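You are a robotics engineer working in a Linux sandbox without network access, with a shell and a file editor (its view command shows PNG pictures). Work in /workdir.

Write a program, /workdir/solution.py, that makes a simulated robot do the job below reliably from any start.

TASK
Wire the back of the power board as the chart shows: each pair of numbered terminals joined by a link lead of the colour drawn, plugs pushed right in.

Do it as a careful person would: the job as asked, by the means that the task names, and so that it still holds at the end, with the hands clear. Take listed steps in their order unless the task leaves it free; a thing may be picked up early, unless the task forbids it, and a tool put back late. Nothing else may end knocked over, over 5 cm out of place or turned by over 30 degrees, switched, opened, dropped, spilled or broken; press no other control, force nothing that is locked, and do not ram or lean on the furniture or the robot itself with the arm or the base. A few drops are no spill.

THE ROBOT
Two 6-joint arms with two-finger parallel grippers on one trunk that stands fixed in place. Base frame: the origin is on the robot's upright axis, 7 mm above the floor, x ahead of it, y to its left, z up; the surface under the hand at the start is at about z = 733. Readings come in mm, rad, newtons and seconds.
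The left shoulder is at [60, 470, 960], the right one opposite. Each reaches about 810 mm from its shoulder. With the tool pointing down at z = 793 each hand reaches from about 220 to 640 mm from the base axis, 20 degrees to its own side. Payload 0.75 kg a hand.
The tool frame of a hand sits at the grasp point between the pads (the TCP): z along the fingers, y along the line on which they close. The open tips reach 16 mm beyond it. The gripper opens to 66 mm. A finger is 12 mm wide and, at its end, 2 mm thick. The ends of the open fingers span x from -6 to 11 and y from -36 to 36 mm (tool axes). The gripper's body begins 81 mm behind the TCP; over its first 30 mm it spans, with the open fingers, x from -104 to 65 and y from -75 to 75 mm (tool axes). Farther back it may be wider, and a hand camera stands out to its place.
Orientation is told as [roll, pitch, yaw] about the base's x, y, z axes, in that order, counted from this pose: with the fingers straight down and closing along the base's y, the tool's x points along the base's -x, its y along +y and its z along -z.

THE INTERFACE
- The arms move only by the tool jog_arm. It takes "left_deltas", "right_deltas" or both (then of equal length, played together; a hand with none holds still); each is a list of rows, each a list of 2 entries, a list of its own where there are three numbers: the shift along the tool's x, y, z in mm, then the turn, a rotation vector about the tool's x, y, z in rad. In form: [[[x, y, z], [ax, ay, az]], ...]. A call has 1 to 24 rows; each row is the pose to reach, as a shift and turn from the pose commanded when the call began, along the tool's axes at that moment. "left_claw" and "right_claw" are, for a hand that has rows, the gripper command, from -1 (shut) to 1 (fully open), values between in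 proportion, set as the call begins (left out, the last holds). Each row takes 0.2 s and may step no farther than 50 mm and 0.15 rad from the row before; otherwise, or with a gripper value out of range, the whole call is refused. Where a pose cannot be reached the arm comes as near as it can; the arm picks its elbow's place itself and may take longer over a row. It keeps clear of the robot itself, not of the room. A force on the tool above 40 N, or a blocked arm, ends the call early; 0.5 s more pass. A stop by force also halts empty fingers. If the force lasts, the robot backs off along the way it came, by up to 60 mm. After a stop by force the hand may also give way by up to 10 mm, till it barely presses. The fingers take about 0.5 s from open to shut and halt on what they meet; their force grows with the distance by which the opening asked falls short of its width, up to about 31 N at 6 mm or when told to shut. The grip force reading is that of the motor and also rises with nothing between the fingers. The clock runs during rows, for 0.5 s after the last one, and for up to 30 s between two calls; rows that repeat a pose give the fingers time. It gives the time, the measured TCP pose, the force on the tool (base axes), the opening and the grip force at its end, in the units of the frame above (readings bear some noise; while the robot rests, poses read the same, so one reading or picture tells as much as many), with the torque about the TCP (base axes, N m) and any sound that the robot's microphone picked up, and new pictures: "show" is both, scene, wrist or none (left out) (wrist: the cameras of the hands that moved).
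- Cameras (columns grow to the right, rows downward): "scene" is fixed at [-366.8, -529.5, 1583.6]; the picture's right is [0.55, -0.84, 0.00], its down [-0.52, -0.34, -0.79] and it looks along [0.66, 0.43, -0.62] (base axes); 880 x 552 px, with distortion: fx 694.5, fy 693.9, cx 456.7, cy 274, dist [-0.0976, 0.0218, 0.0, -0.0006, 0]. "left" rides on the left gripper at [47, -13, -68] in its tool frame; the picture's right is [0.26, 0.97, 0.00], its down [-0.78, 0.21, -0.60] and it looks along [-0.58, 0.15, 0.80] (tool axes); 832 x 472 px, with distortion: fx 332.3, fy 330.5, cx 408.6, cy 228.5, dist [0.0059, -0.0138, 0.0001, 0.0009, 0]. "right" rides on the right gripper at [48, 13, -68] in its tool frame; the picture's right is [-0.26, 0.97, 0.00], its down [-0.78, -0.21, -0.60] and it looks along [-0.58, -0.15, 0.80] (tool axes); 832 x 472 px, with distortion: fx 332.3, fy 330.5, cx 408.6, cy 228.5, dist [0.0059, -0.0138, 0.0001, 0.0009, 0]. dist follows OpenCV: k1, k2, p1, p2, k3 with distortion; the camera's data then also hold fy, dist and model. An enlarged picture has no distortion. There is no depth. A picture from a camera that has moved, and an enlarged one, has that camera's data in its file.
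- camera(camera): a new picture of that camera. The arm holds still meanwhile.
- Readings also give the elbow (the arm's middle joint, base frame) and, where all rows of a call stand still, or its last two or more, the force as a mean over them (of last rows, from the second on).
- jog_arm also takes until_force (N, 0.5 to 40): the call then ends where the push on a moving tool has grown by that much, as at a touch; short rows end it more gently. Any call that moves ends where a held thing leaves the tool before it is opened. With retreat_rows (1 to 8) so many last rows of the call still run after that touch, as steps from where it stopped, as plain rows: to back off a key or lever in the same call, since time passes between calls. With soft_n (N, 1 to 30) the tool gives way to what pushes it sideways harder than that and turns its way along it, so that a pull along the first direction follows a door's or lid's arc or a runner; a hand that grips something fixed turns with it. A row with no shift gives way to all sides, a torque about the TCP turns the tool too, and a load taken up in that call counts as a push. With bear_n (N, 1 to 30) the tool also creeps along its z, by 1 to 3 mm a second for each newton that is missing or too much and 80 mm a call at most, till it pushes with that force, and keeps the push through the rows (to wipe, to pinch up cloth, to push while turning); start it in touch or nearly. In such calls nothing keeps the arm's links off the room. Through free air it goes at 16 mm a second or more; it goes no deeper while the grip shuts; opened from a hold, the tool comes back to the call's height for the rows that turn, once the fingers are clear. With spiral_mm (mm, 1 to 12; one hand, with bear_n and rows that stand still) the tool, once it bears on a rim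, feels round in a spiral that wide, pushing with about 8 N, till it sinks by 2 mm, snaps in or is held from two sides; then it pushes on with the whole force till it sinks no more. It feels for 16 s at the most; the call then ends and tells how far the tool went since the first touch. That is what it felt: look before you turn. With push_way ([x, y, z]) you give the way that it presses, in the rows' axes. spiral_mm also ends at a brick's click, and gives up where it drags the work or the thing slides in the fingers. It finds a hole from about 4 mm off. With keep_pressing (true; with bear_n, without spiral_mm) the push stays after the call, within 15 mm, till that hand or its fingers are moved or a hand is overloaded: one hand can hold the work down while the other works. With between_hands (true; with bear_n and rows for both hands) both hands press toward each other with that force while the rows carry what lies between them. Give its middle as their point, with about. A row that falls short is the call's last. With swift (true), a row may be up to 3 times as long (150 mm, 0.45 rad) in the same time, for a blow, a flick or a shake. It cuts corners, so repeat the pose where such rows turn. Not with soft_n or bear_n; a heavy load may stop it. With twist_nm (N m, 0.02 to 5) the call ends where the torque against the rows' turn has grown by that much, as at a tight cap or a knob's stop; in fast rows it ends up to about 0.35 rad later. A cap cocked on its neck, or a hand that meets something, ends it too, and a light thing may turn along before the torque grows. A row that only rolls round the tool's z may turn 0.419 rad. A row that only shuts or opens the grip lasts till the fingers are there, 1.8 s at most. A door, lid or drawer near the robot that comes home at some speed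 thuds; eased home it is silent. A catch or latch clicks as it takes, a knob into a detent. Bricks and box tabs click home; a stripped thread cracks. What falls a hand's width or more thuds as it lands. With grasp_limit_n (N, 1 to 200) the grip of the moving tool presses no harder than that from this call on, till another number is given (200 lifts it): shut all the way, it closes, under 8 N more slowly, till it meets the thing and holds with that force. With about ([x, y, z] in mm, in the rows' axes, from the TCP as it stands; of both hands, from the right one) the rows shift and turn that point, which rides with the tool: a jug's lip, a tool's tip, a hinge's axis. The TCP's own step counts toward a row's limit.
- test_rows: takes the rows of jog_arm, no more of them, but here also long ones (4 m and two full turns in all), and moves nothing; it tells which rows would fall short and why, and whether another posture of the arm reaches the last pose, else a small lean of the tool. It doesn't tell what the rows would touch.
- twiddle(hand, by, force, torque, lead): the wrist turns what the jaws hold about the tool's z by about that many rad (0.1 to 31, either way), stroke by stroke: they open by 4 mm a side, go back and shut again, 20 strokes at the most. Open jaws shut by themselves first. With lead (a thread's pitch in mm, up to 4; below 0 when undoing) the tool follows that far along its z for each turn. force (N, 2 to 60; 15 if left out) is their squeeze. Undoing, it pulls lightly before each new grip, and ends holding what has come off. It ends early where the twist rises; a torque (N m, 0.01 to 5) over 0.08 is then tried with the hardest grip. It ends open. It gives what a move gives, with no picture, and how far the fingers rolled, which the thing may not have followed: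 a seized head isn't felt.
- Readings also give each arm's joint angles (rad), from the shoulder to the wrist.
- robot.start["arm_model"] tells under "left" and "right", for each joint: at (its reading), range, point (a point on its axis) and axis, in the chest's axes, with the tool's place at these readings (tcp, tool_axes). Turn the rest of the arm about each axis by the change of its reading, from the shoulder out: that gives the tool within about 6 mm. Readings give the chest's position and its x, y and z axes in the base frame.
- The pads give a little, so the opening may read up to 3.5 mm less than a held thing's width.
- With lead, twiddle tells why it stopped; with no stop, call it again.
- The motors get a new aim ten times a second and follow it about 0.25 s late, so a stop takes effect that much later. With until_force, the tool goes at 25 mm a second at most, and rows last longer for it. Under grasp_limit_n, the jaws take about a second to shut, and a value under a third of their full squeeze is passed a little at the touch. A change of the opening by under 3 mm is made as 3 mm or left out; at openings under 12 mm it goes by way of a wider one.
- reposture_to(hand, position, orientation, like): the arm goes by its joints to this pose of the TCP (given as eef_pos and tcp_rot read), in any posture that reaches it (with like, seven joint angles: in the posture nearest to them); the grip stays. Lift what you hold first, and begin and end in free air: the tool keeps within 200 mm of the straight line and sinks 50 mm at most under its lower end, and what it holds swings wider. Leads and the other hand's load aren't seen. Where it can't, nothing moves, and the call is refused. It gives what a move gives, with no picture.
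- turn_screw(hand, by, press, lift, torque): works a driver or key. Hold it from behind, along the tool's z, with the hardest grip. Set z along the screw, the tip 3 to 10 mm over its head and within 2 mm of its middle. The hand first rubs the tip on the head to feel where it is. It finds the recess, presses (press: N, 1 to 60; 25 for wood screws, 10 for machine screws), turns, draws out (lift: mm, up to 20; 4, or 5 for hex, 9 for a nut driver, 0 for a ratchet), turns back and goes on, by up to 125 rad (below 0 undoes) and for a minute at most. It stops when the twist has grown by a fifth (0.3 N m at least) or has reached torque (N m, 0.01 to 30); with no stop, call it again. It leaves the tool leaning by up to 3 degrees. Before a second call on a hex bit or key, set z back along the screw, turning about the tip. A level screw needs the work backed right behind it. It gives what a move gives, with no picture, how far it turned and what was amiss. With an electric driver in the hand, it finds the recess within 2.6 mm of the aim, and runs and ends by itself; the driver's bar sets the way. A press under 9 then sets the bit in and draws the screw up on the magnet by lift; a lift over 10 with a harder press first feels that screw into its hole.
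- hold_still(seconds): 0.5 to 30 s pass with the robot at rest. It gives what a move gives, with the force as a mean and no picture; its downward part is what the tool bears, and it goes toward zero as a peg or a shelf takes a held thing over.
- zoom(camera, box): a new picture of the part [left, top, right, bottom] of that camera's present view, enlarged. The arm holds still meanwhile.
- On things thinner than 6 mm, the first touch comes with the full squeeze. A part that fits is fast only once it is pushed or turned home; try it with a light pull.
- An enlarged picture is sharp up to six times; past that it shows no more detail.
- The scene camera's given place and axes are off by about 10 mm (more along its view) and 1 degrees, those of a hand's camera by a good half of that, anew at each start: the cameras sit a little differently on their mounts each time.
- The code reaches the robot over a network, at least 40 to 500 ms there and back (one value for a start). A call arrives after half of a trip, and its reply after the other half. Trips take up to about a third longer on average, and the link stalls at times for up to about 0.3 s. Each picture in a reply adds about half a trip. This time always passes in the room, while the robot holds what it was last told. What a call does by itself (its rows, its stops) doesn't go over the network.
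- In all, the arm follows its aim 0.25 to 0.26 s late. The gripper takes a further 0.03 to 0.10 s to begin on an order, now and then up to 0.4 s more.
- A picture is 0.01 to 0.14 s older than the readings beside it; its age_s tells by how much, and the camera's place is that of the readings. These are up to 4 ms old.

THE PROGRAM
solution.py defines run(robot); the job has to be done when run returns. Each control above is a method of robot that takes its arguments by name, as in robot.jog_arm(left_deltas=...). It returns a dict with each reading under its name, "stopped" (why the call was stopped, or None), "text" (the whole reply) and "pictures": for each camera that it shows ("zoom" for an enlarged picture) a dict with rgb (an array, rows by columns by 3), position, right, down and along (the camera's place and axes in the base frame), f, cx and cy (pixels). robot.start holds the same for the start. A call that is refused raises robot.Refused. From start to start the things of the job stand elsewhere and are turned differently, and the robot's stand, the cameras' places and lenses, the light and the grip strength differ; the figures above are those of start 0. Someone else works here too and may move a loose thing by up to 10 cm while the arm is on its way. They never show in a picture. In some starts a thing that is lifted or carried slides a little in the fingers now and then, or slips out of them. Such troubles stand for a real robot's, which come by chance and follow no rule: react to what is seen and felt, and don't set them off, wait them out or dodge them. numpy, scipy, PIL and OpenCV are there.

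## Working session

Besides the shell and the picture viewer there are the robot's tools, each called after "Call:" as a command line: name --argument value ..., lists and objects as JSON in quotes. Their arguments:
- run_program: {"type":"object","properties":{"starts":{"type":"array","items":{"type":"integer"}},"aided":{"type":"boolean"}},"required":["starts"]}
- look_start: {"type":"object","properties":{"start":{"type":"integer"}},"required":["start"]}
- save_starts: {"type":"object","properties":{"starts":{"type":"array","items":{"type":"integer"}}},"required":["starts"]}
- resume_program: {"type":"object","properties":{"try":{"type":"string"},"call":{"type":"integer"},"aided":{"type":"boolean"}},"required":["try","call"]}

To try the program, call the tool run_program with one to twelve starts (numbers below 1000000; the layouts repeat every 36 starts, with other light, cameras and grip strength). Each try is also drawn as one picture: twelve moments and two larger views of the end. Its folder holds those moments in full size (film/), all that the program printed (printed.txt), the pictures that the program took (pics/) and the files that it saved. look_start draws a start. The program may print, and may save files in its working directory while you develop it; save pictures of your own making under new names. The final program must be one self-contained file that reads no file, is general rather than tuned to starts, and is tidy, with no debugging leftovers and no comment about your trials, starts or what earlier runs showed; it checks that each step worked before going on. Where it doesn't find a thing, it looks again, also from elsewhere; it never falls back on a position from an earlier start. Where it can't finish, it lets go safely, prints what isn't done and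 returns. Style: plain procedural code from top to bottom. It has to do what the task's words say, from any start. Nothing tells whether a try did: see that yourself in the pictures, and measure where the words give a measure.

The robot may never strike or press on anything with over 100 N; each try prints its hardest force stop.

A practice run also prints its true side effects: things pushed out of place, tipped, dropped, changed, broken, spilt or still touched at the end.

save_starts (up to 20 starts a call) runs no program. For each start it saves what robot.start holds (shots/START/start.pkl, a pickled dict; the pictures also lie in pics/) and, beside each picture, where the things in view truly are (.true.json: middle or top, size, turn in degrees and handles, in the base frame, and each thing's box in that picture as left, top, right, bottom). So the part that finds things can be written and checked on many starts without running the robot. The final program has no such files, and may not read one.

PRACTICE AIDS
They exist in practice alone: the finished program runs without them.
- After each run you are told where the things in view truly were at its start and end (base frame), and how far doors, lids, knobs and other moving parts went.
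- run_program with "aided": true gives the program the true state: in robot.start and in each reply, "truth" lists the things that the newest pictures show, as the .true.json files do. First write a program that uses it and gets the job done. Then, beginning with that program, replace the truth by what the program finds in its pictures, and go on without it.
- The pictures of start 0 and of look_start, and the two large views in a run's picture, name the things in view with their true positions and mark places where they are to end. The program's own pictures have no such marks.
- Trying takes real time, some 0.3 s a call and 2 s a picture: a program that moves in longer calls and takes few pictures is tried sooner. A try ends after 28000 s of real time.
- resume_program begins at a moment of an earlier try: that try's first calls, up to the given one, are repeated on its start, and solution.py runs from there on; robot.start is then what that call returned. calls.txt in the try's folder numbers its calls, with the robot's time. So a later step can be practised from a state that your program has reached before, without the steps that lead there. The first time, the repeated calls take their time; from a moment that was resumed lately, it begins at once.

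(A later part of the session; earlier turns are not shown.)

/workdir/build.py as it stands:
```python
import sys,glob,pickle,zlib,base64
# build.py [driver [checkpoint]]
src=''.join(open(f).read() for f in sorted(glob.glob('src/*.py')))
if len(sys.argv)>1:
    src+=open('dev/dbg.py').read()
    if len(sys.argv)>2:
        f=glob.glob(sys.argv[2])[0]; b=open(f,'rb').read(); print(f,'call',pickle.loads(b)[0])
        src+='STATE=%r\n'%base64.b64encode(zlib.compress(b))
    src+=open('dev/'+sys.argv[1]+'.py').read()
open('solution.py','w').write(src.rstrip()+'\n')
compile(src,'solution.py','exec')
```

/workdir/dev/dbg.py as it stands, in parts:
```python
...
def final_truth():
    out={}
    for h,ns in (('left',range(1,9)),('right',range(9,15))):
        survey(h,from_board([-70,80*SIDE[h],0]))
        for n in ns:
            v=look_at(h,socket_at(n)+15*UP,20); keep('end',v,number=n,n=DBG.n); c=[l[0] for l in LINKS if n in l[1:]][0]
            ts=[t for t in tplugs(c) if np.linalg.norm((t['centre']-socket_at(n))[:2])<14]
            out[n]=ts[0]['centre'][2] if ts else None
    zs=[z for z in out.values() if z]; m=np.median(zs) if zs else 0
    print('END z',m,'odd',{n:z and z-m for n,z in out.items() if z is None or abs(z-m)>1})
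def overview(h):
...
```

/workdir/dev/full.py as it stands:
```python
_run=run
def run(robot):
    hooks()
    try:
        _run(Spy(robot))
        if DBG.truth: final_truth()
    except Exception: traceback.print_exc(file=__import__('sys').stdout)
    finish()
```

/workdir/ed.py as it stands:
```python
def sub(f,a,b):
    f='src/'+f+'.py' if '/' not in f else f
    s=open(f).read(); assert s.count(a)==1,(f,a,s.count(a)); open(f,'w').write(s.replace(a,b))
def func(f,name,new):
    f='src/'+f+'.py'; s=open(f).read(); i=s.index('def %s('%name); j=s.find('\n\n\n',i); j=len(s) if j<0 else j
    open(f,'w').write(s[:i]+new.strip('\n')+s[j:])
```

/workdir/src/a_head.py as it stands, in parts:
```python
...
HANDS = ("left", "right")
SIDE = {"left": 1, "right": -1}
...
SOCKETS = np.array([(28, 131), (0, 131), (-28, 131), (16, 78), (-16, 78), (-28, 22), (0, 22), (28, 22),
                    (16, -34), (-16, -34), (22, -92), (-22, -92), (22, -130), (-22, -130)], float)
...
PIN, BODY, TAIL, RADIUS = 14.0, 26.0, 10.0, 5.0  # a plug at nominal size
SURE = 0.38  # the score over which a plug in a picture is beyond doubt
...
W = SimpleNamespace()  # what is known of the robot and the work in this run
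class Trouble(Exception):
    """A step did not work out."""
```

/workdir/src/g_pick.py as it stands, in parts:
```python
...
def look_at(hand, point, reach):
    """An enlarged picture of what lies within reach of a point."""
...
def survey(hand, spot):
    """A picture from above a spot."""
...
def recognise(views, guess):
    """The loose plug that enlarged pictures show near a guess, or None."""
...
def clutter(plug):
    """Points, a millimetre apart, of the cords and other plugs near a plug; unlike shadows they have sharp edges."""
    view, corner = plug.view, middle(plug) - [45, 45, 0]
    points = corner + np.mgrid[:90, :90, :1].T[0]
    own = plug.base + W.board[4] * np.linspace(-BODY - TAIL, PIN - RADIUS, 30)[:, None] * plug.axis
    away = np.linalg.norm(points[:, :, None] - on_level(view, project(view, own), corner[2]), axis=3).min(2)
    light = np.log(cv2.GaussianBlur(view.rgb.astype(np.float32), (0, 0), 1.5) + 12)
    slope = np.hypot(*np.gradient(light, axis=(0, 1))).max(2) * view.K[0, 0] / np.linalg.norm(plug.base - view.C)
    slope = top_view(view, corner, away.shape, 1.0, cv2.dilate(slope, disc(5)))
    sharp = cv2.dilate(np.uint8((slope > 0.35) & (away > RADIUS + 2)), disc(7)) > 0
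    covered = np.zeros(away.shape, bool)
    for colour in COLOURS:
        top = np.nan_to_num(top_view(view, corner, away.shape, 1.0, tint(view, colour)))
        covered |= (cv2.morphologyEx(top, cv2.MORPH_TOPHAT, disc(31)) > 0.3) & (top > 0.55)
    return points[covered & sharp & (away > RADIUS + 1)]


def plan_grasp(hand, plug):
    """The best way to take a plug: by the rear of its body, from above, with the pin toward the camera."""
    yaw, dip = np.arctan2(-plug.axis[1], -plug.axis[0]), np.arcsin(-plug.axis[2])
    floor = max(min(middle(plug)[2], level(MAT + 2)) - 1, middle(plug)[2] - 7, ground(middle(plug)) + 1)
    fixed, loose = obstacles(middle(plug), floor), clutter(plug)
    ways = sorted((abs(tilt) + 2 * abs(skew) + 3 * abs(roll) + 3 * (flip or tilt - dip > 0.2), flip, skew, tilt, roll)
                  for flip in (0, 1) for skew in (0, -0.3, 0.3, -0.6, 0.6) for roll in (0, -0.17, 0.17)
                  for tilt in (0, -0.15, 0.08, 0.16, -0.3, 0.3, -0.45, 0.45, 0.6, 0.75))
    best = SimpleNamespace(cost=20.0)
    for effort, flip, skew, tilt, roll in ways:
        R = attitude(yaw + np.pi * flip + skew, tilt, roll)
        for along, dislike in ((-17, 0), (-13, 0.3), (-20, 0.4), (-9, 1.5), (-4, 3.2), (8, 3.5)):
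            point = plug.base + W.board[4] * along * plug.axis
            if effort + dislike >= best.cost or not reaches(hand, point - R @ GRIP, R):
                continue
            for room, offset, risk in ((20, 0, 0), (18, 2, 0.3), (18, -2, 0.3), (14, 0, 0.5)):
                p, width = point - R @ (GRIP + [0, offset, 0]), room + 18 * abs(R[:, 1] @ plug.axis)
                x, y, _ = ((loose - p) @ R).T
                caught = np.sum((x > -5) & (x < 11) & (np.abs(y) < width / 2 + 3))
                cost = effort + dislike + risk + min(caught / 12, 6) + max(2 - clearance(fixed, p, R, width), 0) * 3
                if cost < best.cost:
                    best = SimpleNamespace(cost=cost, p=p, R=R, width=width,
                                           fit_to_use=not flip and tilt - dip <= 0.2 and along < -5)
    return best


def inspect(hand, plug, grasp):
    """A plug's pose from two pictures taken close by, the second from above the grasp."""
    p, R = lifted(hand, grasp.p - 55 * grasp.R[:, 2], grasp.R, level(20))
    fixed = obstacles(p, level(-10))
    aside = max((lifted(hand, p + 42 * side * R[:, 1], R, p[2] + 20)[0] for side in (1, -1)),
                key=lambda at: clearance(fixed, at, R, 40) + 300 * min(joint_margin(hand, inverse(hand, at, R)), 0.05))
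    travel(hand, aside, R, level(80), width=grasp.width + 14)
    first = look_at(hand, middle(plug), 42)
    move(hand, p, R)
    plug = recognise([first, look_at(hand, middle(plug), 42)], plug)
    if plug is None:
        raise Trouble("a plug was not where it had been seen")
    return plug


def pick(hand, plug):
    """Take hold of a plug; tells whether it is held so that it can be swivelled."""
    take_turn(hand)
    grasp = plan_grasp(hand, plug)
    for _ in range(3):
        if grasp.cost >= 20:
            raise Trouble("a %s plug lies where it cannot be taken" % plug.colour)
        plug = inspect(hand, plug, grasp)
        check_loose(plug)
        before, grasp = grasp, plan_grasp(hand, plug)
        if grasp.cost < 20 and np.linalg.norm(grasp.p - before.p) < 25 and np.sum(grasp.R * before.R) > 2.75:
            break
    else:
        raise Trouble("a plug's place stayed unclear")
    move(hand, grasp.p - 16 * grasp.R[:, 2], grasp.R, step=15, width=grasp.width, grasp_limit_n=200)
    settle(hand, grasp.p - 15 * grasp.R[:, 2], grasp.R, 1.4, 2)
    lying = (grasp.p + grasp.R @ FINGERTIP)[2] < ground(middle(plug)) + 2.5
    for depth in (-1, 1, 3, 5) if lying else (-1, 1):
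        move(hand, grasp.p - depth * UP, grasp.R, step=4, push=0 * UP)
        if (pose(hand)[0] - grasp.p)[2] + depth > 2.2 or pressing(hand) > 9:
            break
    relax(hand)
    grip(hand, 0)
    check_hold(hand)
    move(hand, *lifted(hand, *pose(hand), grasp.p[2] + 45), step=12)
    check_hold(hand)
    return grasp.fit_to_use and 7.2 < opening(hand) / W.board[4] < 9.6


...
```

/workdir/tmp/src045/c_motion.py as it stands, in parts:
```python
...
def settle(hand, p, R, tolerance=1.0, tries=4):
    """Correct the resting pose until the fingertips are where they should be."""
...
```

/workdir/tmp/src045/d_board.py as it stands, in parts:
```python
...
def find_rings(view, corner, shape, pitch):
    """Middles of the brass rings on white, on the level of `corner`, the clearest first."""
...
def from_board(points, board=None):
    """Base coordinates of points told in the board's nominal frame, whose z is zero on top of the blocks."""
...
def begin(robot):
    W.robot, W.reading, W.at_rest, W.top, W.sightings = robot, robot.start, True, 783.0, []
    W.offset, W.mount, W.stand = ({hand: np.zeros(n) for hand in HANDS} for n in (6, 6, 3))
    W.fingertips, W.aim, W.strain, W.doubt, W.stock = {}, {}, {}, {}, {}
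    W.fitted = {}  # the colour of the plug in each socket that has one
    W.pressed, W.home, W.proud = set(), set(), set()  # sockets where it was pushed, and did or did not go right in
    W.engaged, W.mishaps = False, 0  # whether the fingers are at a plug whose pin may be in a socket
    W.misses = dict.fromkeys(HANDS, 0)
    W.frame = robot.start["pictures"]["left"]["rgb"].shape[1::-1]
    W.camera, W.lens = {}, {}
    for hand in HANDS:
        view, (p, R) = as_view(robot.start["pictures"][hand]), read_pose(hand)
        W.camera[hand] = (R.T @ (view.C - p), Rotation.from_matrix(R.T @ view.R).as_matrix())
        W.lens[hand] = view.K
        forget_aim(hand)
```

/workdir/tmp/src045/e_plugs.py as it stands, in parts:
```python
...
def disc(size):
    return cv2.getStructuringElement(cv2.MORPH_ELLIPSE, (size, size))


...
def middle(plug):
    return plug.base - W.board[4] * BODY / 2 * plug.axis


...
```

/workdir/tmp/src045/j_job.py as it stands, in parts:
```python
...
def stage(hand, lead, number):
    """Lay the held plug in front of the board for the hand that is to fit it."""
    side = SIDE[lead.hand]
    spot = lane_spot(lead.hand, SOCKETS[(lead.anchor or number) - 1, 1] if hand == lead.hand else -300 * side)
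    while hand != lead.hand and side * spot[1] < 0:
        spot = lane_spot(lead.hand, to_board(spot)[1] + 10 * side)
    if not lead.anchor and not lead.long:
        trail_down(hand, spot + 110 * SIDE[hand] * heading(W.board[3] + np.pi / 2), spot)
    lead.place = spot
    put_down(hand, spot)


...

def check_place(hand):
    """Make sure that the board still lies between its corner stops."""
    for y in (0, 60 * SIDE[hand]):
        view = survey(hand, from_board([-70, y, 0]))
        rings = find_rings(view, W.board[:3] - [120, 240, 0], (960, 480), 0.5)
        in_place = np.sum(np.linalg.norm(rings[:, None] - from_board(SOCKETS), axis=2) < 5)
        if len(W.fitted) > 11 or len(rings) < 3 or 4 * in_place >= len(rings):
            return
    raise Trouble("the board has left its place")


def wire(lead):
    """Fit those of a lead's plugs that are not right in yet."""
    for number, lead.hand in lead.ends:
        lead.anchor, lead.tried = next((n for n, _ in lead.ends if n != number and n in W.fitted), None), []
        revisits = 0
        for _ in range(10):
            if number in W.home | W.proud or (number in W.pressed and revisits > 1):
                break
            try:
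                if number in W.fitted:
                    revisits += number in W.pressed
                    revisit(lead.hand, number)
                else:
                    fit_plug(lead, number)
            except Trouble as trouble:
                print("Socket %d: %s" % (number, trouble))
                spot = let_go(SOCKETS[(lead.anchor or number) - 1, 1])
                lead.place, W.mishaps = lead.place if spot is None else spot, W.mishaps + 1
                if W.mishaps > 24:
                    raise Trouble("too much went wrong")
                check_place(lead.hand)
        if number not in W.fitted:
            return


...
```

View /workdir/tmp/m.png

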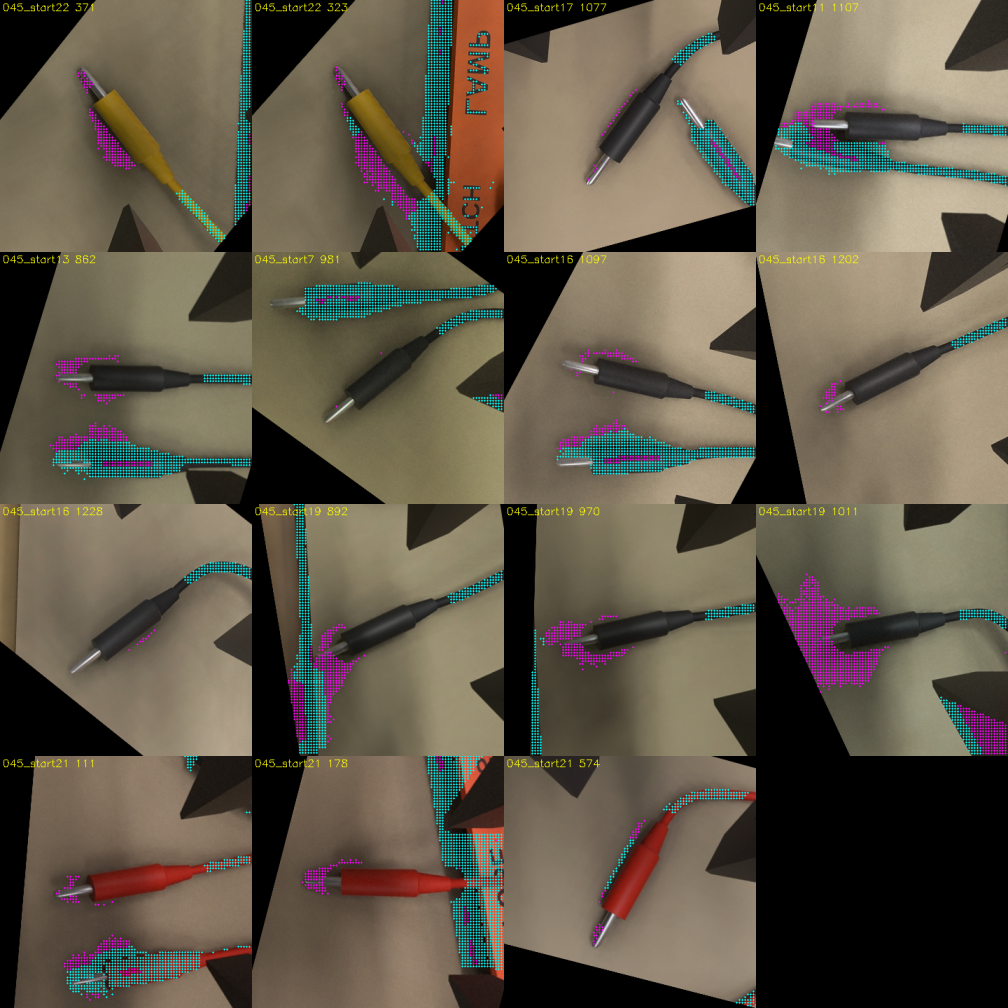

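```bash
cd /workdir; cat > /tmp/e1.py <<'EOF'
from ed import *
sub('g_pick','(away > RADIUS + 2)), disc(7))','(away > RADIUS + 2.8)), disc(7))')
sub('g_pick','''            point = plug.base + W.board[4] * along * plug.axis
            if effort''','''            point, fit_to_use = plug.base + W.board[4] * along * plug.axis, not flip and tilt - dip <= 0.2 and along < -5
            dislike += 0 if fit_to_use else min(2 * W.stagings, 6)
            if effort''')
sub('g_pick','''                    best = SimpleNamespace(cost=cost, p=p, R=R, width=width,
                                           fit_to_use=not flip and tilt - dip <= 0.2 and along < -5)
''','''                    best = SimpleNamespace(cost=cost, p=p, R=R, width=width, fit_to_use=fit_to_use)
''')
sub('g_pick','''    """A plug's pose from two pictures taken close by, the second from above the grasp."""''',
'''    """A plug's pose from two pictures taken close by, or from the last alone if they disagree; and whether they do."""''')
sub('g_pick','''    plug = recognise([first, look_at(hand, middle(plug), 42)], plug)
    if plug is None:
        raise Trouble("a plug was not where it had been seen")
    return plug
''','''    last = look_at(hand, middle(plug), 42)
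    joint = recognise([first, last], plug)
    alone = recognise([last], plug) if joint is None or joint.score < 0.5 else None
    if alone and alone.score > max(SURE, joint.score + 0.2 if joint else 0):
        return alone, True
    if joint is None:
        raise Trouble("a plug was not where it had been seen")
    return joint, False
''')
sub('g_pick','''        plug = inspect(hand, plug, grasp)
''','''        plug, doubtful = inspect(hand, plug, grasp)
''')
sub('g_pick','''    lying = (grasp.p''','''    again = recognise([look_at(hand, middle(plug), 36)], plug) if doubtful else None
    if again and again.score > SURE and again.axis @ plug.axis > 0.95 and np.linalg.norm(again.base - plug.base) < 15:
        grasp.p += (again.base - plug.base) * [1, 1, 0]
        settle(hand, grasp.p - 15 * grasp.R[:, 2], grasp.R, 1.4, 2)
    lying = (grasp.p''')
sub('d_board','''    W.engaged, W.mishaps = False, 0  # whether the fingers are at a plug whose pin may be in a socket
    W.misses = dict.fromkeys(HANDS, 0)
''','''    W.engaged = False  # whether the fingers are at a plug whose pin may be in a socket
    W.mishaps, W.stagings, W.misses = 0, 0, dict.fromkeys(HANDS, 0)
''')
sub('j_job','''    lead.place = spot
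    put_down''','''    lead.place, W.stagings = spot, W.stagings + (hand == lead.hand)
    put_down''')
sub('j_job','''        revisits = 0
''','''        revisits = W.stagings = 0
''')
func('j_job','check_place','''
def check_place(hand):
    """Make sure that the board still lies between its corner stops, while enough rings are bare to tell."""
    for y in (0, 60 * SIDE[hand]):
        rings = find_rings(survey(hand, from_board([-70, y, 0])), W.board[:3] - [120, 240, 0], (960, 480), 0.5)
        if len(W.fitted) > 8 or np.any(np.linalg.norm(rings[:, None] - from_board(SOCKETS), axis=2) < 5):
            return
    raise Trouble("the board has left its place")
''')
EOF
PYTHONPATH=. python3 /tmp/e1.py; python3 build.py full; awk 'length>121' src/*.py; grep -n "confirm\|inspect" runs/045_start1/say.txt | sed -n '60,90p' | cut -c1-170; cat sl.sh
```

```text
    for force, x, y in ((12, 0, 0), (22, 0, 0), (28, 0, 0), (30, 1, 0), (30, -1, 0), (30, 0, 1), (30, 0, -1), (32, 0, 0)):
    for lean, back, aside, share in itertools.product((0, 0.15, 0.3, 0.45), (0, 12, 24, 36), (0, -0.3, 0.3), (1, 0.5, 0)):
392:[607] inspect yellow [-106.2    25.73  -33.96] [-0.86 -0.29 -0.42] s104 t65 moved [-2.31 -0.04  2.76] truth d[7, -8, 3] t66
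449:[690] confirm yellow [  8.5  -99.4    3.73] [-0.55 -0.84 -0.05] s108 t87 moved [-34.12  21.46  38.06] truth d[4, -9, 3] t90
457:[697] inspect yellow [  5.45 -99.62   5.19] [-0.58 -0.81 -0.04] s83 t88 moved [-2.95 -0.61  1.44] truth d[7, -8, 2] t90
516:[764] confirm red [-148.66 -375.45  -36.57] [-0.72 -0.69 -0.03] s83 t88 moved [ 0.54 -0.02 -1.62] 
517:[765] confirm red [-123.57 -281.81  -38.39] [-0.91 -0.42 -0.01] s60 t90 moved [-0.12  0.25 -3.41] 
526:[771] inspect red [-124.66 -281.92  -34.45] [-0.91 -0.41 -0.  ] s80 t90 moved [-1.05 -0.25  3.88] 
537:[793] confirm red [-136.1   -69.55  -35.51] [-0.55 -0.83 -0.04] s87 t87 moved [ 0.53 -0.21 -0.58] 
538:[794] confirm red [-142.5  -184.25  -35.72] [-0.45 -0.89 -0.03] s105 t88 moved [ 0.15 -0.82 -0.78] 
548:[801] inspect red [-139.43  -69.51  -34.87] [-0.56 -0.83  0.  ] s72 t90 moved [-3.26 -0.4   0.63] 
606:[868] confirm red [-125.67   37.72  -37.24] [-0.93 -0.27 -0.24] s88 t76 moved [ 0.07 -0.38 -2.29] 
614:[874] inspect red [-127.75   37.55  -34.99] [-0.95 -0.27 -0.19] s96 t79 moved [-2.01 -0.44  2.22] 
671:[938] confirm green [-139.95  363.23  -37.93] [-1.   -0.09  0.  ] s67 t90 moved [-0.29  0.42 -2.97] truth d[13, -8, 6] t90
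672:[939] confirm green [-140.17  394.1   -37.37] [-0.98 -0.19  0.01] s68 t90 moved [-0.39  0.59 -2.41] truth d[13, -8, 5] t90
680:[945] inspect green [-140.31  361.6   -36.23] [-1.   -0.09  0.01] s82 t91 moved [-0.13 -1.64  1.68] truth d[13, -7, 4] t90
738:[1008] confirm green [-127.29  405.81  -36.03] [-0.57  0.82 -0.01] s84 t90 moved [ 0.24  0.57 -1.09] truth d[13, -7, 4] t90
745:[1014] inspect green [-127.55  404.11  -36.62] [-0.58  0.82 -0.01] s85 t90 moved [-0.02 -1.69 -0.58] truth d[13, -6, 4] t90
755:[1032] confirm green [-140.38 -117.24  -36.97] [-0.98  0.21 -0.  ] s57 t90 moved [-0.43  0.95 -2.01] truth d[4, -7, 5] t90
763:[1038] inspect green [-140.77 -117.64  -35.05] [-0.98  0.21  0.01] s84 t90 moved [-0.33 -0.44  1.89] truth d[4, -7, 3] t90
830:[1116] confirm black [-138.9   253.19  -37.63] [-0.98 -0.21  0.01] s77 t90 moved [ 0.64  0.15 -2.66] truth d[9, -7, 5] t90
831:[1117] confirm black [-127.48  156.93  -38.26] [-0.84 -0.54 -0.02] s71 t89 moved [ 1.39 -1.08 -3.28] truth d[8, -6, 6] t90
839:[1123] inspect black [-140.45  252.06  -36.94] [-0.98 -0.2   0.  ] s85 t90 moved [-1.36 -1.3   0.68] truth d[11, -6, 5] t90
895:[1184] confirm black [-129.48  160.61  -37.49] [-0.85 -0.52 -0.02] s74 t89 moved [ 0.93 -1.05 -2.52] truth d[8, -7, 5] t90
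902:[1190] inspect black [-131.72  160.38  -33.49] [-0.86 -0.52  0.02] s74 t91 moved [-2.15 -0.53  3.94] truth d[10, -6, 1] t90
914:[1209] confirm black [-136.6  -117.12  -35.67] [-0.94  0.35 -0.01] s58 t90 moved [-0.45  1.21 -0.74] truth d[4, -6, 3] t89
922:[1215] inspect black [-136.85 -117.31  -34.57] [-0.94  0.35 -0.01] s79 t89 moved [-0.22 -0.22  1.08] truth d[5, -6, 2] t89
989:[1291] confirm black [ -86.27 -230.54  -36.06] [-0.43 -0.9   0.  ] s62 t90 moved [ 0.93  0.07 -1.12] 
990:[1292] confirm black [ -86.15 -230.52  -36.32] [-0.43 -0.9   0.01] s60 t90 moved [ 0.96 -0.16 -1.38] 
991:[1293] confirm black [-138.52 -249.02  -37.57] [-1.   -0.08 -0.  ] s56 t90 moved [ 0.31  0.48 -2.61] 
1001:[1299] inspect black [-138.76 -248.85  -35.11] [-1.   -0.08  0.02] s87 t91 moved [-0.26  0.14  2.42] 
1005:[1305] inspect black [-138.51 -248.58  -35.24] [-1.   -0.08  0.01] s90 t91 moved [ 0.21  0.29 -0.13] 
1009:[1311] inspect black [-138.49 -249.01  -36.21] [-1.   -0.08  0.  ] s96 t90 moved [ 0.08 -0.42 -0.96] 
#!/bin/bash
# sl.sh run start lo hi
awk -F'[][]' -v a=$3 -v b=$4 '$2>=a && $2<=b' runs/$1_start$2/say.txt | grep -v "   plan" | sed -E 's/ +/ /g; s/([0-9]\.[0-9])[0-9]+/\1/g; s/push None //' | cut -c1-170
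```

```bash
cd /workdir; ls runs | grep -E "^0(3[5-9]|4[0-9])" | tr '\n' ' '; df -h /workdir | tail -1; cp -r src tmp/src046; sed -i 's/if DBG.truth: final_truth()/final_truth()/' dev/full.py; sed -i "s/    print('END z',m,/    if zs: print('END z',m,/" dev/dbg.py; python3 build.py full
```

```text
035_start20 036_start20 037_start20 038_start20 039_start1 039_start11 039_start13 039_start14 039_start15 039_start20 039_start3 039_start5 039_start6 039_start7 039_start8 039_start9 040_start20 041_start20 042_start20 043_start20 044_start20 045_start1 045_start11 045_start13 045_start16 045_start17 045_start18 045_start19 045_start21 045_start22 045_start23 045_start7 045_start8 /dev/vda        252G   14G   68G  17% /
```

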